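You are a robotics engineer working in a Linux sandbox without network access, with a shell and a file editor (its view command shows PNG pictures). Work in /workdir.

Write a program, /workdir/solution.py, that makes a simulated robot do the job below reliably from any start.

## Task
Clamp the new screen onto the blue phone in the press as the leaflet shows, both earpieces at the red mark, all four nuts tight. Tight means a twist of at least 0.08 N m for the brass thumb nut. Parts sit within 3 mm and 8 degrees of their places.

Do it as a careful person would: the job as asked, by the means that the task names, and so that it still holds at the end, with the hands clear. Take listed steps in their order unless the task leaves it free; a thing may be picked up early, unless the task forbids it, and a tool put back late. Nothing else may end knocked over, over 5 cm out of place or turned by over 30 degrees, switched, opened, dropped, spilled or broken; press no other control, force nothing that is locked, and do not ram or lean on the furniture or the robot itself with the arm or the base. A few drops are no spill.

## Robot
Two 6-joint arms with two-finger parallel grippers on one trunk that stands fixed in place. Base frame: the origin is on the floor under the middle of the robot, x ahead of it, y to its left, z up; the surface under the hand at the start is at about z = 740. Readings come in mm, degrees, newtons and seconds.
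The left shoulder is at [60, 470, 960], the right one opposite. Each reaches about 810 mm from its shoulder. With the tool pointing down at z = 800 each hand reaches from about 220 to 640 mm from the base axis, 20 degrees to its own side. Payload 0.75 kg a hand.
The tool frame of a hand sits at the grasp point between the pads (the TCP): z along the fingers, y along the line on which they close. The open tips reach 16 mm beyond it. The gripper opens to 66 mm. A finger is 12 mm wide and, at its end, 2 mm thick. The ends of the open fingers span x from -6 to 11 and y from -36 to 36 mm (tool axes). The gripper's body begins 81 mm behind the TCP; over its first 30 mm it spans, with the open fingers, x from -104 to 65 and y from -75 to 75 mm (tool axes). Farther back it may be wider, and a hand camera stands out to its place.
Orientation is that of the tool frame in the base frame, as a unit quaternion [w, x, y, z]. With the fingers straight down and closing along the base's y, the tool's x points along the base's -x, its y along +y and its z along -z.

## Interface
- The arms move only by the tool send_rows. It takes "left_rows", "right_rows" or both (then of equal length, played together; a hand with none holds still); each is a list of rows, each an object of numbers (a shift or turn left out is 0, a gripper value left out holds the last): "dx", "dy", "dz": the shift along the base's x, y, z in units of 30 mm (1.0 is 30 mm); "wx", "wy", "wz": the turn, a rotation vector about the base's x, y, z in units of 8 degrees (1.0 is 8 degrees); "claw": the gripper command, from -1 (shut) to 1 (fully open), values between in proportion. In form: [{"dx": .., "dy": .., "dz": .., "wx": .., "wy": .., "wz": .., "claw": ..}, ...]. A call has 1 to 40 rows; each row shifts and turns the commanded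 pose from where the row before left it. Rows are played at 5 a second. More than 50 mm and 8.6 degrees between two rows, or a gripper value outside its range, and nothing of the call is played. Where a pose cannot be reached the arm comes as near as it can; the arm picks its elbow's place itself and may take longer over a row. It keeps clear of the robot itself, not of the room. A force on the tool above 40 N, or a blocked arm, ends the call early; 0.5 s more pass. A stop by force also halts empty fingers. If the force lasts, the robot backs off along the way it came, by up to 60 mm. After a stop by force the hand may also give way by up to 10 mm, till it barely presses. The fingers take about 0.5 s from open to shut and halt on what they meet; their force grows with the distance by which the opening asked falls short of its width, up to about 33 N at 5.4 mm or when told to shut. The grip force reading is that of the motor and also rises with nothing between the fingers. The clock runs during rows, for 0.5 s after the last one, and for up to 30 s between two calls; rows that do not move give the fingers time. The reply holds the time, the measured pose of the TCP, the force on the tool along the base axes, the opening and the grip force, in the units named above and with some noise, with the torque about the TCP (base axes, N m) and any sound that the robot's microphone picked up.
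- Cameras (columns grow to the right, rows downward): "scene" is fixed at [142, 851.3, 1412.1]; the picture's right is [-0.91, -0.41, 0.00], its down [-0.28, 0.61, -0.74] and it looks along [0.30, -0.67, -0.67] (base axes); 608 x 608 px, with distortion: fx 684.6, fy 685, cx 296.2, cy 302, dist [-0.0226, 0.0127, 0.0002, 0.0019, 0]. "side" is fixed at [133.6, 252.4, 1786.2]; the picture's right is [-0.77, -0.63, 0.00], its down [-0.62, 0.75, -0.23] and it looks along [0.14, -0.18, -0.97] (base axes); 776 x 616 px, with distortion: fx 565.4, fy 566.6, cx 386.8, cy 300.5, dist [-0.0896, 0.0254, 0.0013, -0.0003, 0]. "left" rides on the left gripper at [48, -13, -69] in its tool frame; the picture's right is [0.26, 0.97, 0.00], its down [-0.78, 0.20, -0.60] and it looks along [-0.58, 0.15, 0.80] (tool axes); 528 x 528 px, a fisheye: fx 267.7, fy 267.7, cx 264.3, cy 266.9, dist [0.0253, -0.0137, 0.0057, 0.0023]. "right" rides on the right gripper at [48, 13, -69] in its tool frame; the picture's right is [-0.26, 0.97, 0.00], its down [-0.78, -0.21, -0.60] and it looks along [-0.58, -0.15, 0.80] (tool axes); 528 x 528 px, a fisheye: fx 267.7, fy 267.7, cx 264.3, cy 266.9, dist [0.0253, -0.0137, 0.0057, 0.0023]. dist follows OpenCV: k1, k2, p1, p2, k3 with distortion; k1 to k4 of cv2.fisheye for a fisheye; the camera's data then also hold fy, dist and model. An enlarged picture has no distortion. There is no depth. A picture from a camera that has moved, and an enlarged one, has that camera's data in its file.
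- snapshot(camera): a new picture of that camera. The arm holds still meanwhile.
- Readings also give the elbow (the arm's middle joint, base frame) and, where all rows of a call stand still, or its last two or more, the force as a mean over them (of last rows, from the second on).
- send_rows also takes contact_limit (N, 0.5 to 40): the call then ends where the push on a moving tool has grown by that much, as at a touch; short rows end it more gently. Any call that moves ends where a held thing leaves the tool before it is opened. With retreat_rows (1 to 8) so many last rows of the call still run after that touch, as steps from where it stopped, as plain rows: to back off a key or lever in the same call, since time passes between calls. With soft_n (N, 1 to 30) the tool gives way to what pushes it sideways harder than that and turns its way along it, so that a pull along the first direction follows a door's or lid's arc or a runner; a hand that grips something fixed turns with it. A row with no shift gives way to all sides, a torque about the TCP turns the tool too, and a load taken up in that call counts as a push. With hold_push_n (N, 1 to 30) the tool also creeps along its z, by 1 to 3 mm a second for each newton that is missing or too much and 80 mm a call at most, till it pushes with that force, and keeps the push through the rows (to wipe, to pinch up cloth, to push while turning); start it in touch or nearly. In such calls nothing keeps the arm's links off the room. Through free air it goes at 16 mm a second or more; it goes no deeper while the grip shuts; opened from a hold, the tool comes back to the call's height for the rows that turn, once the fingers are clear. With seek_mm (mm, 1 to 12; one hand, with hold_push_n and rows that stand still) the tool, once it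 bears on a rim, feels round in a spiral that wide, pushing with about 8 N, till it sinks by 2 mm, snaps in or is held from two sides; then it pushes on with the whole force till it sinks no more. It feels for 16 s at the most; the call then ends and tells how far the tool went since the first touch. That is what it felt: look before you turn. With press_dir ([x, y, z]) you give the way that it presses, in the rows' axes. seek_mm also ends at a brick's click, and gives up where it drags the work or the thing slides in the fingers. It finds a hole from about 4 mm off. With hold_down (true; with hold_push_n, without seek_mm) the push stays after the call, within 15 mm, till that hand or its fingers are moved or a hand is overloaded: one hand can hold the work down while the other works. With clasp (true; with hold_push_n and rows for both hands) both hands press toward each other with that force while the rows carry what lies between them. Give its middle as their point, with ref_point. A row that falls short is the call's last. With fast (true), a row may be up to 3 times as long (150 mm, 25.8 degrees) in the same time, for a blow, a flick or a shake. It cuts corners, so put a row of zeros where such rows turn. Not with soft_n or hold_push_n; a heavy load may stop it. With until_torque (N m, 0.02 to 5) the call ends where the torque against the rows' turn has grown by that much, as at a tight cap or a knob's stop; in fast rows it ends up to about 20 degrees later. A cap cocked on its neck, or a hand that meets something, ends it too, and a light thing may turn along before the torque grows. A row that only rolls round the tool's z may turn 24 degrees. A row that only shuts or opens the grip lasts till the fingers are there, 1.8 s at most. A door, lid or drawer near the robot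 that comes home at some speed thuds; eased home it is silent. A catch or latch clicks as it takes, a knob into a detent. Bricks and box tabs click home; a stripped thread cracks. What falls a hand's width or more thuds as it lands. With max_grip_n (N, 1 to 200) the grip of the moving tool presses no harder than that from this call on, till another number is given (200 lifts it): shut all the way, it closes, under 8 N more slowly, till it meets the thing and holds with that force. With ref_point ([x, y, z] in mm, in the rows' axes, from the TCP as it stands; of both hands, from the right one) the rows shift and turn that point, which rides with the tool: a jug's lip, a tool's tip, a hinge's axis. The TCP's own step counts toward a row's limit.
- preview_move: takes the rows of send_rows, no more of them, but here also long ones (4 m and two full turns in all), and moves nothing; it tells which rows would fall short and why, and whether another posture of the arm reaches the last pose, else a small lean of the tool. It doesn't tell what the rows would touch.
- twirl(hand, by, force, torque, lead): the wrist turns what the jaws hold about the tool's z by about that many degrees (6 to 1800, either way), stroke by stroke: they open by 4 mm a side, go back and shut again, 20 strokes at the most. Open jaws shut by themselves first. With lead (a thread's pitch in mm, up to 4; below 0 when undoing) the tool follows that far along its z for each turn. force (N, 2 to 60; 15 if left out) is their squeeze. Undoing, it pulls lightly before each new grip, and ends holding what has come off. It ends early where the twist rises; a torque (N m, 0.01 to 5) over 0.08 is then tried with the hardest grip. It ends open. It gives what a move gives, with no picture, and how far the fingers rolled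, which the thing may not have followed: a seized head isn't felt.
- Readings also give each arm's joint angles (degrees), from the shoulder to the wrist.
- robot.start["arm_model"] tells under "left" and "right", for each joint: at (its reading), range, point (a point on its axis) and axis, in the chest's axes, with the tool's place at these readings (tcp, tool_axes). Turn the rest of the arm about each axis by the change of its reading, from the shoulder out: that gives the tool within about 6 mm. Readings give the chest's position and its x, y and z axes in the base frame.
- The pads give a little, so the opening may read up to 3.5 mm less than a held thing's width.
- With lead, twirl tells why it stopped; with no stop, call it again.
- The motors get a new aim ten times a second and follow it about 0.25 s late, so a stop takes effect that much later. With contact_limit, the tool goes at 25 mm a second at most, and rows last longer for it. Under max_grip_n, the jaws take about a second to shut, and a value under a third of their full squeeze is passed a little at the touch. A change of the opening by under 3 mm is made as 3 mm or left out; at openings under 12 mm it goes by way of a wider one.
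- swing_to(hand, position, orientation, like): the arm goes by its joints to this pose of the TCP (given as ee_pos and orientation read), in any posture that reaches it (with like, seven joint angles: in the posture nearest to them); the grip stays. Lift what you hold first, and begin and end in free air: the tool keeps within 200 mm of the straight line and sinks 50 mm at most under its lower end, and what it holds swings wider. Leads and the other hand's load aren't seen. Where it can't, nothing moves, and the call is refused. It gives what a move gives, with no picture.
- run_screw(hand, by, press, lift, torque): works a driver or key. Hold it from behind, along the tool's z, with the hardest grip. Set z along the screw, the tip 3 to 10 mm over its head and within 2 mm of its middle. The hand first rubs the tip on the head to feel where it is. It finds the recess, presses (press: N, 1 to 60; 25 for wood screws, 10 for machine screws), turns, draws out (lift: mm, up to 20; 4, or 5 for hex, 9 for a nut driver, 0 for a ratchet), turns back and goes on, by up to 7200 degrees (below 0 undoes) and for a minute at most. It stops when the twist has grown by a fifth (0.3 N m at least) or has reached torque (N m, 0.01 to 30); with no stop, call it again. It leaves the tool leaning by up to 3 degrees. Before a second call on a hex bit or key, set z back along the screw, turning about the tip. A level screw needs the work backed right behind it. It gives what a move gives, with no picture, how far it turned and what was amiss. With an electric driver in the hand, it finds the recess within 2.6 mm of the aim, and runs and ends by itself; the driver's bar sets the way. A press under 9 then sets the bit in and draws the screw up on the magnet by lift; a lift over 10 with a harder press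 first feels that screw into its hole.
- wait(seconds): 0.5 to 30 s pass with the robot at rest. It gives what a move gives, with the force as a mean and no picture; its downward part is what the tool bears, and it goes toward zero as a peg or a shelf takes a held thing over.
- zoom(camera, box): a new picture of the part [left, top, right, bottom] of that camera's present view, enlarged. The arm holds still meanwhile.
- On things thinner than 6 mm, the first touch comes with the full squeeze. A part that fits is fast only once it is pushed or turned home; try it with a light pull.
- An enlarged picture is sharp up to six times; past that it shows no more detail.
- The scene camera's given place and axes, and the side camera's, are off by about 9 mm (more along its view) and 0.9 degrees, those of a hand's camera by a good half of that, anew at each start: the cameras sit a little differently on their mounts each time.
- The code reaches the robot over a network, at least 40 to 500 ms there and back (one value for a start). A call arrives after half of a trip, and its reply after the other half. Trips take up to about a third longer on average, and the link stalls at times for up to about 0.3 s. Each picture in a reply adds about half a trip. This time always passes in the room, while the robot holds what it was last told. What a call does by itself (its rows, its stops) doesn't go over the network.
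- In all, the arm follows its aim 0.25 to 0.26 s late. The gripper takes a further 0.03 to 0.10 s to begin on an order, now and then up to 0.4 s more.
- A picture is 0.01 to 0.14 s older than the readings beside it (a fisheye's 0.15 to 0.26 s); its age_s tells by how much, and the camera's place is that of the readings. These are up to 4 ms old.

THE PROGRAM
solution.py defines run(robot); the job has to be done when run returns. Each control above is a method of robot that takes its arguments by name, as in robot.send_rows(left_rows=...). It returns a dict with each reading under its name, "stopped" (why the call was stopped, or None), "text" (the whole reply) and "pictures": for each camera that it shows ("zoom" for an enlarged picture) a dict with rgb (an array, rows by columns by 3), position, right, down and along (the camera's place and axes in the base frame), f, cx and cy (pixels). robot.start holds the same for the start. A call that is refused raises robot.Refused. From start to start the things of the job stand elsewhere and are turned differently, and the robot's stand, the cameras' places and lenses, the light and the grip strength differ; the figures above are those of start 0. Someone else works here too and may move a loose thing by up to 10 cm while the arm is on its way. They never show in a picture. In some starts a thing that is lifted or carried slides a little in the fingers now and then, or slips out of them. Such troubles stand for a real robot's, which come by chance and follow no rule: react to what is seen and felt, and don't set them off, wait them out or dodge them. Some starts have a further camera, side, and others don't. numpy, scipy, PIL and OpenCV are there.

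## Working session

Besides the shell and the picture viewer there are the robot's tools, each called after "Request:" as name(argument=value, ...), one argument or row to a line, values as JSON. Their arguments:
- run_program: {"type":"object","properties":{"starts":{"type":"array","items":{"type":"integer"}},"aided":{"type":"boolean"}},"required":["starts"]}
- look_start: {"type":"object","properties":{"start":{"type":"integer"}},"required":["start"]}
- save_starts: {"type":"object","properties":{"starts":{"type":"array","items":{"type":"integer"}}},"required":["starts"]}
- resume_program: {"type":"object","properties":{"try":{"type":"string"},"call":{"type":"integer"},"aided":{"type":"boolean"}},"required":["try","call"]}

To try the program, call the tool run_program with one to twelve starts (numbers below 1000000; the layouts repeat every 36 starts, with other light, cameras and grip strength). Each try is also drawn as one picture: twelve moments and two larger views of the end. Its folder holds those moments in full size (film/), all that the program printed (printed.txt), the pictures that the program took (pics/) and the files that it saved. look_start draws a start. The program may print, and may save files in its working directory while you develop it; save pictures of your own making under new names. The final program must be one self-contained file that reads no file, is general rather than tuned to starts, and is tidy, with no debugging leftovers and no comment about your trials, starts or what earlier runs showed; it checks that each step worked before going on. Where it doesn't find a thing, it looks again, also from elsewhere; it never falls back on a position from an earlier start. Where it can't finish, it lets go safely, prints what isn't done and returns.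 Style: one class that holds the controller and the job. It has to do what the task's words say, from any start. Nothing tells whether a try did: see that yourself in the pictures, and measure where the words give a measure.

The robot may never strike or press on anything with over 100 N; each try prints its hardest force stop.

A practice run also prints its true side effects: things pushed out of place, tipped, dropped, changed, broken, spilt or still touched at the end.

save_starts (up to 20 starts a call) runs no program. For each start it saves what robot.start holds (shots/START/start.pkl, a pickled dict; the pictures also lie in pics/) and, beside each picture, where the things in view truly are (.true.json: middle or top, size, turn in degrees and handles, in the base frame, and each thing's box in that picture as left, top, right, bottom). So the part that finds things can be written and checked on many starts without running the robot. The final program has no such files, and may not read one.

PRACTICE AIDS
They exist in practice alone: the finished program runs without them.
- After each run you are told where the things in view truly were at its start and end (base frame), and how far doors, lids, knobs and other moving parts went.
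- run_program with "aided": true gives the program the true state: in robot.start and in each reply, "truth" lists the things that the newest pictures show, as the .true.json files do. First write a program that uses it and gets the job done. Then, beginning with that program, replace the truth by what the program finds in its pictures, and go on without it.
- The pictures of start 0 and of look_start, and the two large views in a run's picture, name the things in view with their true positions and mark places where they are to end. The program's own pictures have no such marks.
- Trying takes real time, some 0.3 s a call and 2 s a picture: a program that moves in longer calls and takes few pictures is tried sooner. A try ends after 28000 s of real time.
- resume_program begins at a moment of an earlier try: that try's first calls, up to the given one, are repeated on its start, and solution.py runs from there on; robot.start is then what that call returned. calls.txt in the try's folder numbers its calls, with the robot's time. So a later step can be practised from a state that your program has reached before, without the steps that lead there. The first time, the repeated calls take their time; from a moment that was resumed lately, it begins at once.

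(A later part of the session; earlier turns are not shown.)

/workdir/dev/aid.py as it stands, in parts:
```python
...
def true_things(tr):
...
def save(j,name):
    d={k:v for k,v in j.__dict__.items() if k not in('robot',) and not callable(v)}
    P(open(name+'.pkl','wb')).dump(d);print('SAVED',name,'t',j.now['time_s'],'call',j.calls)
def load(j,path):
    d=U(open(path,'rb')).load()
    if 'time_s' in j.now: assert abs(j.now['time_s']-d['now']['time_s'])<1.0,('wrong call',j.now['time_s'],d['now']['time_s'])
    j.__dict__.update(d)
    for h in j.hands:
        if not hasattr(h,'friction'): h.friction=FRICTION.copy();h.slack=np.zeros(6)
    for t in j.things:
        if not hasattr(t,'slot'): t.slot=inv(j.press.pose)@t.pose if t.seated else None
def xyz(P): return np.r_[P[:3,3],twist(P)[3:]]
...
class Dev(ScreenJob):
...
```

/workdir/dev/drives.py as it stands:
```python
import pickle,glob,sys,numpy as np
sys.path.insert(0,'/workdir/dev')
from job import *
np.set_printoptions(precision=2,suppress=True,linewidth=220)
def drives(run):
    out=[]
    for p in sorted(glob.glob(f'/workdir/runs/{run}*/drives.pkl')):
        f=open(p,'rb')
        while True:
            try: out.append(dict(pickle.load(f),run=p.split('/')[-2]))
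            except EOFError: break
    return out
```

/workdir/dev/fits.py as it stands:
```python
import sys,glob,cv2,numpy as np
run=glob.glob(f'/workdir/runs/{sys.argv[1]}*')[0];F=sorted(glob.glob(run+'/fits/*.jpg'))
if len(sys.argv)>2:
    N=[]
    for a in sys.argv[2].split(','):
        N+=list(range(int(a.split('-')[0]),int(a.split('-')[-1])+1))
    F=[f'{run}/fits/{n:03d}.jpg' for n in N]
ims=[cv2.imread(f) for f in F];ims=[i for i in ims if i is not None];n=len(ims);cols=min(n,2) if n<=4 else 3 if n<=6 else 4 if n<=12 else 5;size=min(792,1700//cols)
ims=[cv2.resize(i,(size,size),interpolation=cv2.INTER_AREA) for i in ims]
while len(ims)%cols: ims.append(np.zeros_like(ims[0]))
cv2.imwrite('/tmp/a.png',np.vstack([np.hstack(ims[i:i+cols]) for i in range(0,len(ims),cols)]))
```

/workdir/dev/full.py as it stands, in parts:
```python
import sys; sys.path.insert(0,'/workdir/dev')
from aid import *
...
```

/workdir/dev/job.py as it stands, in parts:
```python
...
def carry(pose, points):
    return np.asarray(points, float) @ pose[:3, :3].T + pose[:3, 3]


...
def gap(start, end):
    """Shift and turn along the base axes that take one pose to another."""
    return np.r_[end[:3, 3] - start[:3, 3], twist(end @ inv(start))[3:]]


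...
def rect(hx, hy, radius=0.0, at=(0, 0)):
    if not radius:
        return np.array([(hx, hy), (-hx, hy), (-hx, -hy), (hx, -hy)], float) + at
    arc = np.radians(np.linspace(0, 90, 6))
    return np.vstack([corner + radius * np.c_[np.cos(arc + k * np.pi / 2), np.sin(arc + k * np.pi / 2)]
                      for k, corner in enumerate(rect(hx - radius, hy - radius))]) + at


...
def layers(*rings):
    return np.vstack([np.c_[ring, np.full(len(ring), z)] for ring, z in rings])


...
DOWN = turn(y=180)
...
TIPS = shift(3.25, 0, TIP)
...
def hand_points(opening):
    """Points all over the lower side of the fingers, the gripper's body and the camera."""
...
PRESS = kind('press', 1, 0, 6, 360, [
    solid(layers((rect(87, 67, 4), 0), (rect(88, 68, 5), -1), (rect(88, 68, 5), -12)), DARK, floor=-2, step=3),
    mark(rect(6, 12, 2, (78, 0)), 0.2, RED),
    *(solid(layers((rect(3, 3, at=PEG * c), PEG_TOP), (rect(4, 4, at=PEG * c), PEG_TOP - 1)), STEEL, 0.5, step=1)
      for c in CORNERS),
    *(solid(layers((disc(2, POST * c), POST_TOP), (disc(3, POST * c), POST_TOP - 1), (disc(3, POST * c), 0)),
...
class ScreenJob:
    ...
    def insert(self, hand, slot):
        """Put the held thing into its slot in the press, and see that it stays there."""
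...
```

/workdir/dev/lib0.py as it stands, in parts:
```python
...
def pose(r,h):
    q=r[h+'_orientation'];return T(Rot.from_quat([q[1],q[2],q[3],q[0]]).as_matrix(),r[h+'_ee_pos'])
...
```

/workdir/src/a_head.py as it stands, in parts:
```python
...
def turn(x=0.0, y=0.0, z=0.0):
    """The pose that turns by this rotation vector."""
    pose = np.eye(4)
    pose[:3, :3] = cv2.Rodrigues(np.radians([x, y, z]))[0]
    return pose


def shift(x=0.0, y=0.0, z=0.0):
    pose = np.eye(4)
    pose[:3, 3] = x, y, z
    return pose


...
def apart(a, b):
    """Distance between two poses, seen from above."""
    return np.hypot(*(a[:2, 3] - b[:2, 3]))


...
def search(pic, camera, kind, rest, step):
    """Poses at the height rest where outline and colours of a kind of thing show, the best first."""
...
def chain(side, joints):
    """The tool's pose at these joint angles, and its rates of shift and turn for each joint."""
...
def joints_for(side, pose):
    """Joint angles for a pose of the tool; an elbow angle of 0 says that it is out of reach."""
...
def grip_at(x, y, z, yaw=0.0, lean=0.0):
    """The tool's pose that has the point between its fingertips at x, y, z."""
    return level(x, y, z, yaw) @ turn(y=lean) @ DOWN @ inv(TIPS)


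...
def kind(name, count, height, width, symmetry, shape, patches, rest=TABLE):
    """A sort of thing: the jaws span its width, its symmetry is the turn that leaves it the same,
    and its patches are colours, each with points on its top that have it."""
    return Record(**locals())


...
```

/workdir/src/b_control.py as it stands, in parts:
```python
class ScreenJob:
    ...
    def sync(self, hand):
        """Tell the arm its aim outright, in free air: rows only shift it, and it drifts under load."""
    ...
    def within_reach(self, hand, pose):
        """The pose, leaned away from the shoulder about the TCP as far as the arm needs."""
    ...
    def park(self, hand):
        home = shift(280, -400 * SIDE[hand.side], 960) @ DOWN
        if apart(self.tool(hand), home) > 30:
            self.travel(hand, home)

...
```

```bash
cd /workdir && python3 - <<'E'
import sys;sys.path.insert(0,'dev')
from drives import *
for d in drives('045_start0'):
    if 905<d['t']<940 or 956<d['t']<990:
        off=0
        A,G=chain(d['side'],d['after'])[0],chain(d['side'],d['goal'])[0]
        print(round(d['t']),d['who'][:2],'tips',(A@TIPS)[:3,3].round(1),'miss',gap(G,A)[:3].round(1),'q',d['after'].round(1),'aim-q',(d['aim']-d['after']).round(2))
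E
python3 dev/fits.py 045_start0 87,88,55,56
```

```text
906 ['go', 'travel'] tips [ 278.7 -400.2  945.5] miss [1.6 2.2 1.9] q [ 19.1 -21.  130.5  -1.8  70.   18.8] aim-q [-0.57 -0.66 -0.3   0.2   0.21 -0.63]
912 ['go', 'travel'] tips [ 223.3 -116.   809. ] miss [ 0.2  2.  25. ] q [ 73.9  59.8  37.    1.7  76.8 -14.4] aim-q [ 0.11  2.24 -0.75  0.09 -1.96 -0.41]
916 ['go', 'straddle'] tips [ 225.3 -122.1  784. ] miss [ 1.5 -1.3 28.6] q [ 74.   63.   35.6   1.3  74.3 -14.8] aim-q [-0.03  2.76 -1.71  0.16 -1.74 -0.49]
918 ['settle', 'f'] tips [ 224.9 -125.3  783.1] miss [ 1.2 -5.  27.7] q [ 74.   63.4  35.    1.7  73.8 -15.2] aim-q [-0.02  2.33 -1.15  0.12 -1.72 -0.15]
920 ['settle', 'f'] tips [ 224.3 -123.3  778.7] miss [ 0.8 -3.1 23.2] q [ 74.   64.1  34.3   1.7  74.6 -15.2] aim-q [-0.04  1.95 -0.44  0.18 -2.17 -0.16]
921 ['settle', 'f'] tips [ 222.8 -119.   769.8] miss [-0.7  1.4 14.3] q [ 74.1  64.1  36.    1.7  73.8 -15.2] aim-q [-0.06  2.42 -2.14  0.15 -0.94 -0.12]
923 ['settle', 'f'] tips [ 224.5 -125.9  779.2] miss [ 1.2 -5.2 23.8] q [ 74.   64.2  34.1   1.8  74.1 -15.2] aim-q [-0.04  1.6  -0.24  0.03 -2.46 -0.15]
924 ['settle', 'f'] tips [ 224.4 -123.4  771.4] miss [ 1.5 -3.7 14.3] q [ 74.   64.5  35.    1.6  73.5 -15.2] aim-q [-0.05  2.16 -1.11  0.2  -1.82 -0.16]
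926 ['go', 'straddle'] tips [ 223.5 -122.4  764. ] miss [-0.2 -1.6 20.6] q [ 74.   65.   35.5   1.8  72.8 -15.1] aim-q [-0.22  2.12 -0.79  0.1  -1.63  0.31]
928 ['settle', 'f'] tips [ 223.1 -122.   761.5] miss [ 0.1 -1.4 18.1] q [ 74.1  65.   36.    1.8  72.3 -15. ] aim-q [-0.24  2.18 -1.29  0.07 -1.5   0.25]
929 ['settle', 'f'] tips [ 225.3 -124.6  763.8] miss [ 1.6 -4.  20.4] q [ 74.1  65.1  35.3   1.4  72.2 -14.8] aim-q [-0.23  1.9  -0.61 -0.08 -1.93  0.03]
931 ['settle', 'f'] tips [ 225.  -120.9  759.6] miss [ 0.9 -0.6 16.1] q [ 74.   65.1  36.1   1.3  72.2 -14.8] aim-q [-0.22  2.34 -1.41  0.07 -1.45  0.03]
932 ['settle', 'f'] tips [ 225.2 -124.5  761.7] miss [ 1.5 -3.9 18.2] q [ 74.1  65.4  35.1   1.5  72.1 -14.7] aim-q [-0.23  1.77 -0.46  0.34 -2.2  -0.08]
934 ['settle', 'f'] tips [ 222.6 -120.1  754.9] miss [-1.3  0.2 11.4] q [ 74.1  65.6  35.9   1.8  72.3 -14.7] aim-q [-0.23  2.08 -1.23  0.01 -1.66 -0.08]
936 ['settle', 'f'] tips [ 225.1 -121.9  755.2] miss [ 1.3 -1.4 11.8] q [ 74.   65.9  35.3   1.3  72.1 -14.7] aim-q [-0.22  1.54 -0.64  0.03 -2.25 -0.06]
938 ['relax', 'get_clear'] tips [ 225.2 -120.1  765.5] miss [-0.4  1.3 10.3] q [ 74.   65.9  33.3   1.2  75.1 -14.7] aim-q [ 0.   -0.89  1.11  0.   -3.29 -0.01]
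956 ['go', 'travel'] tips [ 242.  -136.9  927. ] miss [-1.1 -1.5  3.3] q [ 61.7   7.8 102.9  -1.5  69.1  61.2] aim-q [-0.02 -0.35 -0.79 -0.08 -0.23  0.16]
961 ['go', 'travel'] tips [ 280.8 -401.8  946.7] miss [3.4 0.4 2.9] q [ 18.3 -20.7 130.   -1.6  70.3  17.9] aim-q [ 0.14 -0.94  0.15  0.02 -0.1   0.26]
968 ['go', 'travel'] tips [ 223.3 -116.7  809.1] miss [ 2.   2.3 24.7] q [ 74.   61.3  34.    1.5  78.9 -14.6] aim-q [ 0.21  1.58  1.53  0.32 -4.56 -0.49]
970 ['go', 'straddle'] tips [ 223.7 -120.4  777.4] miss [-0.5  0.1 22.6] q [ 74.   64.1  34.5   1.6  75.2 -15.2] aim-q [-0.28  2.18  0.52 -0.16 -3.54 -0.17]
972 ['settle', 'f'] tips [ 223.7 -116.5  771.4] miss [-0.   3.5 16.6] q [ 74.   64.4  35.1   1.4  75.3 -15.2] aim-q [-0.26  2.47 -0.06  0.09 -3.13 -0.18]
974 ['settle', 'f'] tips [ 224.1 -119.1  767.3] miss [-0.6  0.7 12.4] q [ 74.   65.9  32.9   1.5  75.9 -15.2] aim-q [-0.25  0.8   2.11 -0.04 -4.37 -0.2 ]
975 ['settle', 'f'] tips [ 222.1 -110.6  759.7] miss [-2.2  9.1  4.8] q [ 74.   66.3  33.4   1.4  77.2 -15.2] aim-q [-0.26  1.34  1.59  0.12 -4.13 -0.19]
976 ['settle', 'f'] tips [ 221.4 -109.   755.1] miss [-3.4 10.5 -0. ] q [ 74.   66.3  34.4   1.4  76.5 -15.1] aim-q [-0.26  1.21  0.62  0.05 -3.92 -0.21]
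977 ['settle', 'f'] tips [ 223.2 -114.2  758.7] miss [-1.4  5.6  2.8] q [ 74.   66.3  33.6   1.4  75.9 -15.2] aim-q [-0.25  1.16  1.36  0.08 -4.1  -0.2 ]
978 ['go', 'straddle'] tips [ 222.3 -117.2  753.6] miss [-1.7  3.  10.8] q [ 74.   66.2  34.9   1.8  73.7 -14.9] aim-q [-0.15  1.46  0.36  0.09 -3.46  0.14]
980 ['settle', 'f'] tips [ 223.5 -116.1  755.4] miss [-0.6  4.  12.5] q [ 74.   66.2  34.5   1.4  74.5 -14.9] aim-q [-0.14  1.8   0.79 -0.03 -4.08  0.13]
981 ['settle', 'f'] tips [ 222.6 -113.7  751.1] miss [-2.1  6.1  8.2] q [ 74.   66.2  35.3   1.4  74.1 -14.9] aim-q [-0.17  2.11 -0.02 -0.01 -3.47  0.12]
982 ['settle', 'f'] tips [ 224.4 -118.4  751.9] miss [-0.1  1.8  8.9] q [ 74.   66.3  35.1   1.4  73.  -14.9] aim-q [-0.13  1.76  0.17 -0.02 -3.09  0.11]
984 ['settle', 'f'] tips [ 222.4 -115.5  751.3] miss [-1.7  4.6  8.4] q [ 74.   66.3  35.2   1.6  73.8 -14.9] aim-q [-0.16  1.97  0.07  0.21 -3.54  0.09]
985 ['settle', 'f'] tips [ 221.8 -115.   751.6] miss [-1.9  5.1  8.7] q [ 74.   66.3  35.1   1.8  74.  -14.9] aim-q [-0.13  2.03  0.13  0.02 -3.95  0.11]
986 ['settle', 'f'] tips [ 221.5 -114.6  749.6] miss [-1.9  5.6  6.7] q [ 74.   66.3  35.5   1.8  73.6 -14.9] aim-q [-0.16  2.15 -0.26  0.05 -3.61  0.1 ]
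```

View /tmp/a.png

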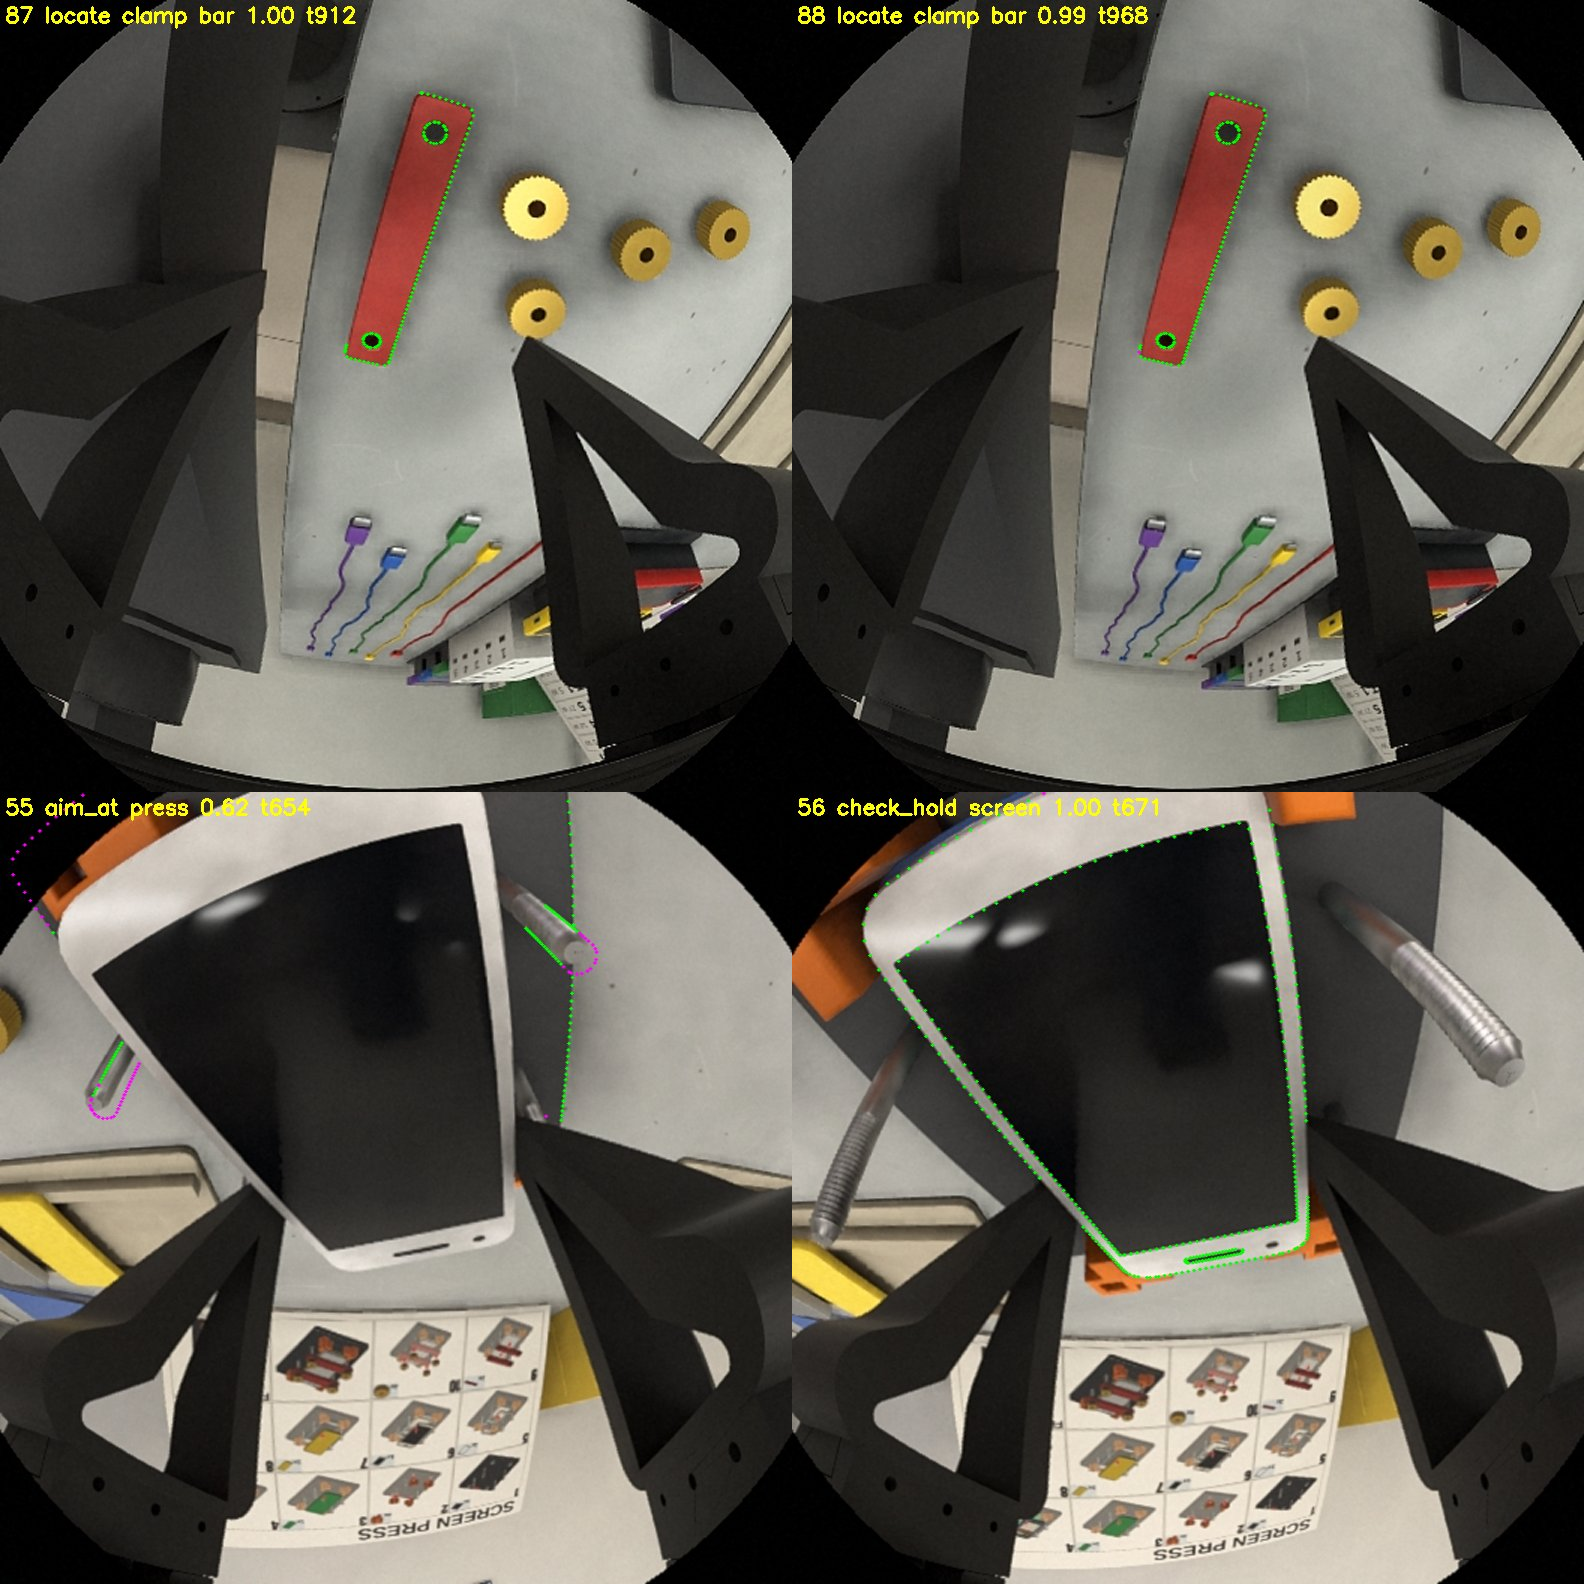

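```bash
cd /workdir && cat > solution.py <<'E'
import sys; sys.path.insert(0,'/workdir/dev')
from aid import *
def run(robot):
    j=Dev(robot)
    for h in j.hands: j.sync(h)
    for h in j.hands: j.park(h)
    h=j.hands[0]
    first=True
    for (x,y) in ((225,-120),(270,-120),(225,-60),(270,-60),(225,0),(225,100),(225,250),(200,0),(300,-90)):
        for yaw in (90,0,-90):
            goal=j.within_reach(h,grip_at(x,y,743,yaw))
            q=joints_for('left',goal)
            up=shift(z=100)@goal
            here=chain('left',h.aim)[0]
            rows=[dict(zip(('dx','dy','dz','wx','wy','wz'),(gap(a,b)/[30,30,30,8,8,8]).tolist())) for a,b in((here,up),(up,goal))]
            try: r=robot.preview_move(left_rows=rows)
            except robot.Refused as e: r={'text':'REFUSED '+str(e)}
            print((x,y,yaw),q.round(),r['text'][:330].replace('\n',' | '))
    print('\n'*3000)
E
```

```text
(no output)
```

Request:
run_program(
  starts=[0],
)

```text
start 0: the program ran to its end; ended at 11 s after 33 calls; force stops 0; side effects: none; picture: runs/046_start0/film.png
truly, at the start (base frame, mm): screen press middle [367.0, 159.0, 772.0], turned -83.0 degrees; orange corner stop middle [312.0, 404.0, 752.0], turned 45.0 degrees; orange corner stop middle [301.0, 509.0, 752.0], turned 17.0 degrees; orange corner stop middle [296.0, 338.0, 752.0], turned 31.0 degrees; orange corner stop middle [315.0, 285.0, 752.0], turned 89.0 degrees; green rubber pad middle [468.0, 497.0, 754.0], turned -89.0 degrees; open blue phone middle [469.0, 411.0, 757.0], turned -89.0 degrees; white screen bezel middle [471.0, 325.0, 754.0], turned -89.0 degrees; new phone screen middle [503.0, -24.0, 754.0], turned -82.0 degrees; yellow rubber pad middle [515.0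, -109.0, 756.0], turned -82.0 degrees; pressure plate middle [528.0, -194.0, 758.0], turned -82.0 degrees; red clamp bar middle [248.0, -30.0, 745.0], turned -110.0 degrees; red clamp bar middle [295.0, -220.0, 745.0], turned -108.0 degrees; brass thumb nut middle [315.0, -2.0, 747.0], turned -62.0 degrees; brass thumb nut middle [366.0, -5.0, 747.0], turned -130.0 degrees; brass thumb nut middle [347.0, -64.0, 747.0], turned 68.0 degrees
truly, at the end (base frame, mm): screen press middle [367.0, 159.0, 772.0], turned -83.0 degrees; orange corner stop middle [312.0, 404.0, 752.0], turned 45.0 degrees; orange corner stop middle [301.0, 509.0, 752.0], turned 17.0 degrees; orange corner stop middle [296.0, 338.0, 752.0], turned 31.0 degrees; orange corner stop middle [315.0, 285.0, 752.0], turned 89.0 degrees; green rubber pad middle [468.0, 497.0, 754.0], turned -89.0 degrees; open blue phone middle [469.0, 411.0, 757.0], turned -89.0 degrees; white screen bezel middle [471.0, 325.0, 754.0], turned -89.0 degrees; new phone screen middle [503.0, -24.0, 754.0], turned -82.0 degrees; yellow rubber pad middle [515.0, -109.0, 756.0], turned -82.0 degrees; pressure plate middle [528.0, -194.0, 758.0], turned -82.0 degrees; red clamp bar middle [248.0, -30.0, 745.0], turned -110.0 degrees; red clamp bar middle [295.0, -220.0, 745.0], turned -108.0 degrees; brass thumb nut middle [315.0, -2.0, 747.0], turned -62.0 degrees; brass thumb nut middle [366.0, -5.0, 747.0], turned -130.0 degrees; brass thumb nut middle [347.0, -64.0, 747.0], turned 68.0 degrees
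```

```bash
cd /workdir && grep -v '^\s*$' runs/046_start0/printed.txt
```

```text
(225, -120, 90) [ 74.  68.  32.  -0.  75. 164.] left hand would fall short: row 2 (row 2: the arm would meet the robot's body; short by 66.0 mm and 0.0 degrees; no clear posture reaches the last pose from here; it does with the tool turned by [-21.0, 21.0, -2.0] degrees about the base axes)
(225, -120, 0) [74. 67. 35. -0. 72. 74.] left hand would fall short: row 2 (row 2: the arm would meet the robot's body; short by 9.0 mm and 0.0 degrees; no clear posture reaches the last pose from here; it does with the tool turned by [-21.0, 21.0, -3.0] degrees about the base axes)
(225, -120, -90) [ 74.  68.  33.   0.  73. -16.] left hand would fall short: row 2 (row 2: the arm would meet the robot's body; short by 69.0 mm and 0.0 degrees; no clear posture reaches the last pose from here; it does with the tool turned by [-21.0, 21.0, -3.0] degrees about the base axes)
(270, -120, 90) [ 70.  69.  33.  -0.  71. 160.] every row is in reach
(270, -120, 0) [70. 67. 35. -0. 68. 70.] every row is in reach
(270, -120, -90) [ 71.  68.  33.   0.  68. -19.] every row is in reach
(225, -60, 90) [ 73.  55.  60.  -0.  65. 163.] left hand would fall short: row 2 (row 2: the arm would meet the robot's body; short by 65.0 mm and 0.0 degrees; no clear posture reaches the last pose from here; it does with the tool turned by [-21.0, 21.0, 0.0] degrees about the base axes)
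(225, -60, 0) [72. 56. 58. -0. 66. 72.] left hand would fall short: row 2 (row 2: the arm would meet the robot's body; short by 8.0 mm and 0.0 degrees; no clear posture reaches the last pose from here; it does with the tool turned by [-11.0, 11.0, 0.0] degrees about the base axes)
(225, -60, -90) [ 73.  56.  57.   0.  67. -17.] left hand would fall short: row 2 (row 2: the arm would meet the robot's body; short by 65.0 mm and 0.0 degrees; no clear posture reaches the last pose from here; it does with the tool turned by [-21.0, 21.0, 0.0] degrees about the base axes)
(270, -60, 90) [ 68.  58.  52.  -0.  69. 158.] every row is in reach
(270, -60, 0) [68. 60. 50. -0. 70. 68.] every row is in reach
(270, -60, -90) [ 69.  60.  49.   0.  71. -21.] every row is in reach
(225, 0, 90) [ 71.  44.  82.  -0.  54. 161.] left hand would fall short: row 2 (row 2: the arm would meet the robot's body; short by 64.0 mm and 0.0 degrees; no clear posture reaches the last pose from here; it does with the tool turned by [0.0, 15.0, 0.0] degrees about the base axes)
(225, 0, 0) [70. 45. 80. -0. 55. 70.] left hand would fall short: row 2 (row 2: the arm would meet the robot's body; short by 9.0 mm and 0.0 degrees; no clear posture reaches the last pose from here; it does with the tool turned by [-11.0, 11.0, 0.0] degrees about the base axes)
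(225, 0, -90) [ 71.  45.  80.   0.  55. -19.] left hand would fall short: row 2 (row 2: the arm would meet the robot's body; short by 65.0 mm and 0.0 degrees; no clear posture reaches the last pose from here; it does with the tool turned by [0.0, 15.0, 0.0] degrees about the base axes)
(225, 100, 90) [ 66.  31. 108.  -0.  41. 156.] left hand would fall short: row 2 (row 2: the arm would meet the robot's body; short by 64.0 mm and 0.0 degrees; no clear posture reaches the last pose from here; it does with the tool turned by [0.0, 15.0, 0.0] degrees about the base axes)
(225, 100, 0) [ 66.  32. 107.  -0.  41.  66.] left hand would fall short: row 2 (row 2: the arm would meet the robot's body; short by 9.0 mm and 0.0 degrees; no clear posture reaches the last pose from here; it does with the tool turned by [-11.0, 11.0, 0.0] degrees about the base axes)
(225, 100, -90) [ 66.  32. 107.   0.  42. -24.] left hand would fall short: row 2 (row 2: the arm would meet the robot's body; short by 65.0 mm and 0.0 degrees; no clear posture reaches the last pose from here; it does with the tool turned by [0.0, 15.0, 0.0] degrees about the base axes)
(225, 250, 90) [ 53.  17. 138.  -0.  25. 143.] left hand would fall short: row 2 (row 2: the arm would meet the robot's body; short by 64.0 mm and 0.0 degrees; no clear posture reaches the last pose from here; it does with the tool turned by [0.0, 15.0, 0.0] degrees about the base axes)
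(225, 250, 0) [ 53.  17. 137.  -0.  26.  53.] left hand would fall short: row 2 (row 2: the arm would meet the robot's body; short by 9.0 mm and 0.0 degrees; no clear posture reaches the last pose from here; it does with the tool turned by [-11.0, 11.0, 0.0] degrees about the base axes)
(225, 250, -90) [ 54.  17. 137.   0.  26. -36.] left hand would fall short: row 2 (row 2: the arm would meet the robot's body; short by 65.0 mm and 0.0 degrees; no clear posture reaches the last pose from here; it does with the tool turned by [0.0, 15.0, 0.0] degrees about the base axes)
(200, 0, 90) [ 73.  43.  84.  -0.  53. 163.] left hand would fall short: row 2 (row 2: the arm would meet the robot's body; short by 95.0 mm and 0.0 degrees; no clear posture reaches the last pose from here)
(200, 0, 0) [73. 44. 83. -0. 54. 73.] left hand would fall short: row 2 (row 2: the arm would meet the robot's body; short by 34.0 mm and 0.0 degrees; no clear posture reaches the last pose from here; it does with the tool turned by [-11.0, 11.0, 0.0] degrees about the base axes)
(200, 0, -90) [ 74.  44.  82.   0.  54. -16.] left hand would fall short: row 2 (row 2: the arm would meet the robot's body; short by 95.0 mm and 0.0 degrees; no clear posture reaches the last pose from here)
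(300, -90, 90) [ 67.  67.  35.  -0.  74. 157.] every row is in reach
(300, -90, 0) [67. 69. 31. -0. 76. 67.] every row is in reach
(300, -90, -90) [ 67.  70.  29.   0.  77. -23.] every row is in reach
```

```bash
cd /workdir && cat > solution.py <<'E'
import sys,re; sys.path.insert(0,'/workdir/dev')
from aid import *
def run(robot):
    j=Dev(robot)
    for h in j.hands: j.sync(h)
    for h in j.hands: j.park(h)
    h=j.hands[0];out=[]
    def probe(y,z,yaw,lean):
        R=turn(y=lean)@turn(z=yaw)@DOWN
        a=shift(380,y,z)@R;b=shift(130,y,z)@R
        here=chain('left',h.aim)[0];mid=shift(380,y,z+60)@turn(y=lean)@turn(z=yaw/2)@DOWN
        rows=[dict(zip(('dx','dy','dz','wx','wy','wz'),(gap(p,q)/[30,30,30,8,8,8]).tolist())) for p,q in((here,mid),(mid,a),(a,b))]
        t=robot.preview_move(left_rows=rows)['text']
        m=re.search(r"row 3: the arm would meet the robot's body; short by ([\d.]+)",t)
        out.append((y,z,yaw,lean,130+float(m[1]) if m else np.nan))
        return out[-1][-1] if m else (0 if 'every' in t else -1)
    for lean in (0,-20,20):
        for z in (760,790,820,850,880,920):
            print(lean,z,[probe(100,z,yaw,lean) for yaw in (-90,-45,0,45,90,135,179)])
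    print([probe(y,760,90,0) for y in (0,200,300,400,500,600,700)])
    np.save('out.npy',out)
    print('\n'*3000)
E
```

```text
(no output)
```

Request:
run_program(
  starts=[0],
)

```text
start 0: the program ran to its end; ended at 19 s after 139 calls; force stops 0; side effects: none; picture: runs/047_start0/film.png
truly, at the start (base frame, mm): screen press middle [367.0, 159.0, 772.0], turned -83.0 degrees; orange corner stop middle [312.0, 404.0, 752.0], turned 45.0 degrees; orange corner stop middle [301.0, 509.0, 752.0], turned 17.0 degrees; orange corner stop middle [296.0, 338.0, 752.0], turned 31.0 degrees; orange corner stop middle [315.0, 285.0, 752.0], turned 89.0 degrees; green rubber pad middle [468.0, 497.0, 754.0], turned -89.0 degrees; open blue phone middle [469.0, 411.0, 757.0], turned -89.0 degrees; white screen bezel middle [471.0, 325.0, 754.0], turned -89.0 degrees; new phone screen middle [503.0, -24.0, 754.0], turned -82.0 degrees; yellow rubber pad middle [515.0, -109.0, 756.0], turned -82.0 degrees; pressure plate middle [528.0, -194.0, 758.0], turned -82.0 degrees; red clamp bar middle [248.0, -30.0, 745.0], turned -110.0 degrees; red clamp bar middle [295.0, -220.0, 745.0], turned -108.0 degrees; brass thumb nut middle [315.0, -2.0, 747.0], turned -62.0 degrees; brass thumb nut middle [366.0, -5.0, 747.0], turned -130.0 degrees; brass thumb nut middle [347.0, -64.0, 747.0], turned 68.0 degrees
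truly, at the end (base frame, mm): screen press middle [367.0, 159.0, 772.0], turned -83.0 degrees; orange corner stop middle [312.0, 404.0, 752.0], turned 45.0 degrees; orange corner stop middle [301.0, 509.0, 752.0], turned 17.0 degrees; orange corner stop middle [296.0, 338.0, 752.0], turned 31.0 degrees; orange corner stop middle [315.0, 285.0, 752.0], turned 89.0 degrees; green rubber pad middle [468.0, 497.0, 754.0], turned -89.0 degrees; open blue phone middle [469.0, 411.0, 757.0], turned -89.0 degrees; white screen bezel middle [471.0, 325.0, 754.0], turned -89.0 degrees; new phone screen middle [503.0, -24.0, 754.0], turned -82.0 degrees; yellow rubber pad middle [515.0, -109.0, 756.0], turned -82.0 degrees; pressure plate middle [528.0, -194.0, 758.0], turned -82.0 degrees; red clamp bar middle [248.0, -30.0, 745.0], turned -110.0 degrees; red clamp bar middle [295.0, -220.0, 745.0], turned -108.0 degrees; brass thumb nut middle [315.0, -2.0, 747.0], turned -62.0 degrees; brass thumb nut middle [366.0, -5.0, 747.0], turned -130.0 degrees; brass thumb nut middle [347.0, -64.0, 747.0], turned 68.0 degrees
```

```bash
cd /workdir && grep -v '^\s*$' runs/047_start0/printed.txt
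```

```text
0 760 [251.0, 243.0, 238.0, 243.0, 251.0, -1, -1]
0 790 [236.0, 238.0, 205.0, 238.0, 236.0, -1, -1]
0 820 [223.0, 224.0, 194.0, 224.0, 223.0, -1, -1]
0 850 [210.0, 211.0, 189.0, 211.0, 210.0, -1, -1]
0 880 [0, 0, 0, 0, 0, -1, -1]
0 920 [0, 0, 0, 0, 0, -1, -1]
-20 760 [281.0, 272.0, 269.0, 272.0, -1, -1, -1]
-20 790 [273.0, 255.0, 223.0, 255.0, -1, -1, -1]
-20 820 [242.0, 241.0, 201.0, 241.0, -1, -1, -1]
-20 850 [212.0, 212.0, 184.0, 212.0, -1, -1, -1]
-20 880 [0, 0, 0, 0, -1, -1, -1]
-20 920 [0, 0, 0, 0, -1, -1, -1]
20 760 [218.0, 221.0, 189.0, 221.0, 218.0, -1, -1]
20 790 [218.0, 218.0, 194.0, 217.0, 218.0, -1, -1]
20 820 [216.0, 216.0, 194.0, 216.0, 216.0, -1, -1]
20 850 [152.0, 169.0, 185.0, 169.0, 152.0, -1, -1]
20 880 [0, 0, 0, 0, 0, -1, -1]
20 920 [0, 0, 0, 0, 0, -1, -1]
[252.0, 254.0, 254.0, 254.0, 254.0, 253.0, 0]
```

```bash
cd /workdir && python3 - <<'E'
import sys;sys.path.insert(0,'dev')
from job import *
np.set_printoptions(precision=0,suppress=True,linewidth=200)
D=np.load('runs/047_start0/out.npy');D=D[np.isfinite(D[:,4])&(D[:,0]==100)]
P=np.vstack([hand_points(66.)]+[layers((rect(37,76),z)) for z in(-90,-105,-120,-135)])
for Z in(850,860,870):
    v=[]
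    for y,z,yaw,lean,x in D:
        Q=carry(shift(x,y,z)@turn(y=lean)@turn(z=yaw)@DOWN,P);v.append(Q[Q[:,2]<Z,0].min() if (Q[:,2]<Z).any() else np.nan)
    print(Z,np.array(v))
E
```

```text
850 [175. 163. 170. 163. 175. 174. 172. 174. 172. 174. 170. 170. 170. 170. 170. 169. 172. 175. 172. 169. 169. 156. 183. 156. 171. 149. 137. 149. 166. 161. 159. 161. 161. 162. 168. 162. 177. 176. 148.
 176. 177. 177. 175. 181. 174. 177. 176. 177. 181. 177. 176. 114. 134. 172. 134. 114.]
860 [175. 163. 170. 163. 175. 174. 172. 137. 172. 174. 166. 164. 166. 164. 166. 166. 168. 172. 168. 166. 169. 151. 183. 151. 171. 149. 137. 149. 162. 157. 115. 157. 153. 149. 160. 149. 172. 171. 148.
 171. 172. 177. 173. 181. 172. 177. 176. 176. 181. 176. 176. 113. 133. 172. 133. 113.]
870 [175. 163. 170. 163. 175. 160. 158. 137. 158. 160. 162. 159. 163. 159. 162. 161. 162. 168. 162. 161. 163. 151. 183. 151. 166. 144. 137. 144. 146. 141. 115. 141. 142. 139. 152. 139. 172. 171. 148.
 171. 172. 177. 173. 169. 172. 177. 176. 174. 181. 174. 176. 113. 131. 172. 131. 113.]
```

```bash
cd /workdir && ls shots/0 shots/0/pics; cat dev/p3.py | head -60; python3 - <<'E'
import sys,json,glob;sys.path.insert(0,'dev')
from aid import *
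for s in range(18):
    T=[]
    for f in glob.glob(f'shots/{s}/pics/*.true.json'):
        for t in true_things(json.load(open(f))):
            if all(apart(t.pose,o.pose)>5 for o in T): T.append(t)
    print(s,[(t.kind.name[-4:],*xyz(t.pose)[[0,1,5]].round().astype(int).tolist()) for t in T if t.pose[0,3]<290 or t.kind is PRESS])
E
```

```text
shots/0:
pics
start.pkl

shots/0/pics:
000_left.json
000_left.png
000_left.true.json
000_right.json
000_right.png
000_right.true.json
000_scene.json
000_scene.png
000_scene.true.json
000_side.json
000_side.png
000_side.true.json
import sys; sys.path.insert(0,'/workdir/dev')
from geo import *
def box(x0,x1,y0,y1): return rect((x1-x0)/2,(y1-y0)/2,0,((x0+x1)/2,(y0+y1)/2))
def stop(g):
    hub,hole,a0,a1,al,H=g
    pr=lambda r:solid(layers((r,0),(r,H)),WARM,floor=5,step=1)
    return [pr(rect(hub,hub)),pr(box(0,al,a0,a1)),pr(box(a0,a1,0,al)),mark(rect(hole,hole),H,-WARM,0.5,step=1)]
def bar(g):
    hl,hw,H,cr,hx,hr=g
    return [solid(layers((rect(hl,hw,cr),0),(rect(hl,hw,cr),H)),RED,floor=3)]+[mark(disc(hr,(s*hx,0)),H,-RED,step=1) for s in(-1,1)]
def nut(g):
    R,H,r=g
    return [solid(layers((disc(R,n=36),0),(disc(R,n=36),H)),WARM,floor=4,step=1),mark(disc(r),H,-WARM,step=0.7)]
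def init(v,sh,offs):
    t=v['e']['thing'];best=None
    for O in offs:
      for dx in(-8,0,8):
        for dy in(-8,0,8):
          W=shift(t['centre'][0]+dx,t['centre'][1]+dy,t['foot_top_z'][0])@turn(z=t['yaw']-3)@O;G=inv(given_pose(v['pics'][0]))@W
          r=fit(v['pics'][:1],sh,G,[10,10,4,1,1,5],spans=(8,6,4,3,2))
          if r and (best is None or r.hits>best.hits): best=r;bo=O
    v['pose']=fit(v['pics'],sh,best.pose,[5,5,5,3,3,3]).pose;print(v['tag'],twist(bo),best.share,twist(given_pose(v['pics'][0])@v['pose']))
ims=[]
g=np.array([7.5,4.5,0,8,22.5,24]);V=load('006_start10','stop')
for v in V: init(v,stop(g),[turn(z=a)@shift(-7.5,-7.5) for a in(0,90,180,270)])
g=refine(stop,g,V,[1,2,3,4,0],iters=4);ims+=[draw(v['pics'][1],stop(g),v['pose'],k=1) for v in V[:4]]
g=np.array([11.7,14,3.3]);V=load('006_start10','nut')
for v in V: init(v,nut(g),[np.eye(4)])
g=refine(nut,g,V,[2]);ims+=[draw(v['pics'][1],nut(g),v['pose'],k=1) for v in V[:4]]
g=np.array([56,10,10,2,44,4]);V=load('006_start10','bar')
for v in V: init(v,bar(g),[np.eye(4)])
g=refine(bar,g,V,[1,3,4,5]);ims+=[draw(v['pics'][1],bar(g),v['pose'],k=1) for v in V[:4]]
sheet(ims,'/tmp/a.png')
0 [('ress', 367, 159, 7), (' bar', 248, -30, -110)]
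1 [('ress', 465, 55, 178), ('stop', 281, 191, -11), (' bar', 280, -296, 95)]
2 [('ress', 486, 38, -2), (' nut', 287, 56, 98)]
3 [('ress', 559, 93, -7)]
4 [('ress', 472, 53, -9), ('stop', 283, 221, -105)]
5 [('ress', 504, -5, 2)]
6 [('ress', 533, 53, 0)]
7 [('ress', 473, -2, -3), (' bar', 285, -10, 80)]
8 [('ress', 465, -4, -7)]
9 [('ress', 484, 107, 4), (' nut', 284, -86, -83)]
10 [('ress', 419, 52, 2), ('stop', 280, 158, -23), ('stop', 277, 34, 89), (' bar', 263, -114, -93), (' nut', 280, -16, -24)]
11 [('ress', 437, 53, -4), ('stop', 284, 53, -179), (' bar', 289, 142, 76), (' bar', 255, -183, 119)]
12 [('ress', 433, 15, 1), ('stop', 284, 135, -19), ('stop', 274, 368, -21), (' bar', 282, 28, 82), (' nut', 215, -119, -137)]
13 [('ress', 538, -17, -1)]
14 [('ress', 530, 48, 8)]
15 [('ress', 444, 63, 3), ('stop', 277, 118, -106)]
16 [('ress', 501, 110, 3), (' nut', 285, -19, 97), (' nut', 288, -79, -92)]
17 [('ress', 540, 141, -3)]
```

```bash
cd /workdir && cat dev/lay.py; ls -t /tmp/*.py | head; cat dev/plot.py | head -40
```

```text
import json,glob,numpy as np,cv2,sys
def things(n):
    out=[]
    for f in sorted(glob.glob(f'/workdir/shots/{n}/pics/*.true.json')):
        d=json.load(open(f));d=d['things'] if isinstance(d,dict) else d
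        for t in d:
            if not any(t['name']==o['name'] and t['centre']==o['centre'] for o in out): out.append(t)
    return out
if __name__=='__main__':
    ims=[]
    for n in range(18):
        im=np.full((330,480,3),255,np.uint8);f=lambda p:(int(240-p[1]*0.42),int(330-(p[0]-0)*0.42))
        for s in(470,-470): cv2.circle(im,f((60,s)),int(595*.42),(200,200,200),1)
        for t in things(n):
            c={'screen press':(0,0,0),'orange':(0,140,255),'green':(0,180,0),'open blue':(255,0,0),'white':(150,150,150),'new':(80,80,80),'yellow':(0,220,220),'pressure':(150,100,100),'red':(0,0,255),'brass':(0,120,150)}
            col=[v for k,v in c.items() if t['name'].startswith(k)];col=col[0] if col else (255,0,255)
            a=np.radians(t['yaw']);R=np.array([[np.cos(a),-np.sin(a)],[np.sin(a),np.cos(a)]]);h=np.array(t['size'][:2])/2
            P=np.array([f(t['centre'][:2]+R@(h*k)) for k in[(1,1),(1,-1),(-1,-1),(-1,1)]]);cv2.polylines(im,[P],True,col,1,cv2.LINE_AA)
            if t['name'][:3] in('scr','ope','new'): cv2.circle(im,f(t['centre'][:2]+R@(h*(0,.8))),3,col,-1)
        cv2.putText(im,str(n),(5,20),0,.7,(0,0,0),2);cv2.drawMarker(im,f((380,0)),(255,0,255),0,8);ims.append(im)
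    cv2.imwrite('/tmp/a.png',np.vstack([np.hstack(ims[i:i+4]+[np.full_like(im,255)]*(4-len(ims[i:i+4]))) for i in range(0,18,4)]))
/tmp/d2.py
/tmp/d1.py
/tmp/t8.py
/tmp/t7.py
/tmp/t6.py
/tmp/t5.py
/tmp/t4.py
/tmp/t3.py
/tmp/t2.py
/tmp/t1.py
import numpy as np,cv2
COL=[(200,0,0),(0,0,220),(0,150,0),(0,140,220),(160,0,160),(120,120,0)]
def plot(series,w=330,h=260,title='',line=False):
    im=np.full((h,w,3),255,np.uint8);X=np.concatenate([s[0] for s in series]);Y=np.concatenate([s[1] for s in series])
    x0,x1,y0,y1=X.min(),X.max()+1e-6,Y.min(),Y.max()+1e-6
    f=lambda x,y:(int(45+(x-x0)/(x1-x0)*(w-55)),int(h-22-(y-y0)/(y1-y0)*(h-42)))
    def ticks(a,b):
        s=10**np.floor(np.log10((b-a)/3));s*=[1,2,5,10][np.searchsorted([1.5,3.5,7.5],(b-a)/3/s)];return np.arange(np.ceil(a/s),np.floor(b/s)+1)*s
    for t in ticks(x0,x1): cv2.line(im,f(t,y0),f(t,y1),(220,)*3);cv2.putText(im,'%g'%t,(f(t,y0)[0]-10,h-6),0,0.38,(0,0,0))
    for t in ticks(y0,y1): cv2.line(im,f(x0,t),f(x1,t),(220,)*3);cv2.putText(im,'%.4g'%t,(2,f(x0,t)[1]+4),0,0.38,(0,0,0))
    for k,(x,y) in enumerate(series):
        P=[f(a,b) for a,b in zip(x,y)]
        for p in P: cv2.circle(im,p,2,COL[k%6],-1)
        if line:
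            for a,b in zip(P,P[1:]): cv2.line(im,a,b,COL[k%6],1,cv2.LINE_AA)
    cv2.putText(im,title,(50,13),0,0.45,(0,0,0));return im
def grid(ims,out,cols):
    while len(ims)%cols: ims.append(np.full_like(ims[0],255))
    cv2.imwrite(out,np.vstack([np.hstack(ims[i:i+cols]) for i in range(0,len(ims),cols)]))
```

```bash
cd /workdir && for f in t8 t7 t6; do echo "--- $f"; cat /tmp/$f.py | cut -c1-200; done; python3 dev/lay.py
```

```text
--- t8
import sys,glob;sys.path.insert(0,'/workdir/dev')
from aid import *
tiles=[]
for run in sorted(glob.glob('runs/02[01]_*/cal.pkl'),key=lambda r:int(r.split('start')[1].split('/')[0])):
    n=int(run.split('start')[1].split('/')[0])
    if len(sys.argv)>1 and str(n) not in sys.argv[1:]: continue
    j=ScreenJob(Record(start={}));load(j,run);t0=time.time()
    if not j.trays: continue
    P=j.plan_pulls([j.press],j.awkwardness);end=P[-1].path[-1] if P else j.press.pose
    print(n,'%.0fs'%(time.time()-t0),xyz(j.press.pose)[[0,1,5]].round(),'%.0f'%j.awkwardness(j.press.pose),[(p.hand.side[0],p.grip.point[:2].tolist(),p.grip.lean,xyz(p.path[-1])[[0,1,5]].round().tolis
    im=np.uint8(np.dstack([j.table()*120]*3));im[covered(j.trays)]=(60,160,200);im[covered(j.things)]=(0,0,255)
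    im=cv2.resize(im,None,fx=3,fy=3,interpolation=cv2.INTER_NEAREST)
    for pose,c in [(j.press.pose,(255,255,255))]+[(p.path[-1],(0,255,0)) for p in P]:
        q=(carry(pose,layers((rect(88,68),0)))[:,:2]-GRID[0,0,:2])/CELL*3+1.5;cv2.polylines(im,[np.int32(q[:,::-1])],True,c,1)
    im=np.ascontiguousarray(im[90:450,100:660][::-1,::-1]);cv2.putText(im,str(n),(5,25),0,0.9,(0,255,255),2);tiles.append(im)
while len(tiles)%3: tiles.append(tiles[0]*0)
cv2.imwrite('/tmp/a.png',np.vstack([np.hstack(tiles[i:i+3]) for i in range(0,len(tiles),3)]))
--- t7
import sys;sys.path.insert(0,'/workdir/dev')
from aid import *
j=ScreenJob(Record(start={}));load(j,'runs/022_start0/stops.pkl')
for kind in FLATS:
    t=[t for t in j.things if t.kind is kind][0];slot=j.press.pose@places(kind)[0][0]
    for z in sorted({g.tips for g in kind.grips}):
        print(kind.name[:6],z,[f'{g.lean}/{g.point[0]:.0f}:{c:.1f}' for g in kind.grips if g.style[1]==0 and g.tips==z and (c:=j.clearance(t,shift(z=max(0,-z))@slot,g.pose))>0])
--- t6
import sys,glob;sys.path.insert(0,'/workdir/dev')
from aid import *
GOAL={0:(370,158),2:(390,15),3:(460,140),5:(400,0),6:(405,0),7:(400,0),8:(400,0),9:(440,135),10:(385,35),13:(405,0),14:(405,-5),15:(385,30)}
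for run in sorted(glob.glob('runs/02[01]_*/cal.pkl'),key=lambda r:int(r.split('start')[1].split('/')[0])):
    n=int(run.split('start')[1].split('/')[0])
    if n not in GOAL or (len(sys.argv)>1 and str(n) not in sys.argv[1:]): continue
    j=ScreenJob(Record(start={}));load(j,run);t0=time.time();out=[]
    j.press.pose=level(*GOAL[n],PRESS_TOP,heading(j.press.pose))
    A=covered([j.press],15);G=j.press.pose;j.press.pose=j.stands[0]
    while j.in_the_way(A):
        m=min(j.moves_out_of(A),key=lambda m:m.cost);m.thing.pose=m.goal;out.append(f'[{m.thing.kind.name[:3]}>{m.goal[0,3]:.0f},{m.goal[1,3]:.0f}]')
    j.press.pose=G
    for kind in [STOP]*4+FLATS+[BAR]*2+[NUT]*4:
        for _ in range(6):
            try: m=j.plan(kind)
            except Trouble as e: out.append(f'{kind.name}:FAIL');break
            out.append(f"{m.thing.kind.name[:3]}{'LR'[m.way[0]]}{m.thing.kind.grips[m.way[1]].lean}:{m.cost:.0f}"+('' if m.slot is not None else f'>({m.goal[0,3]:.0f},{m.goal[1,3]:.0f})'))
            m.thing.pose=m.goal if m.slot is None else j.press.pose@m.slot
            if m.slot is not None: m.thing.seated=True;break
    print(n,'%.0fs'%(time.time()-t0),' '.join(out))
```

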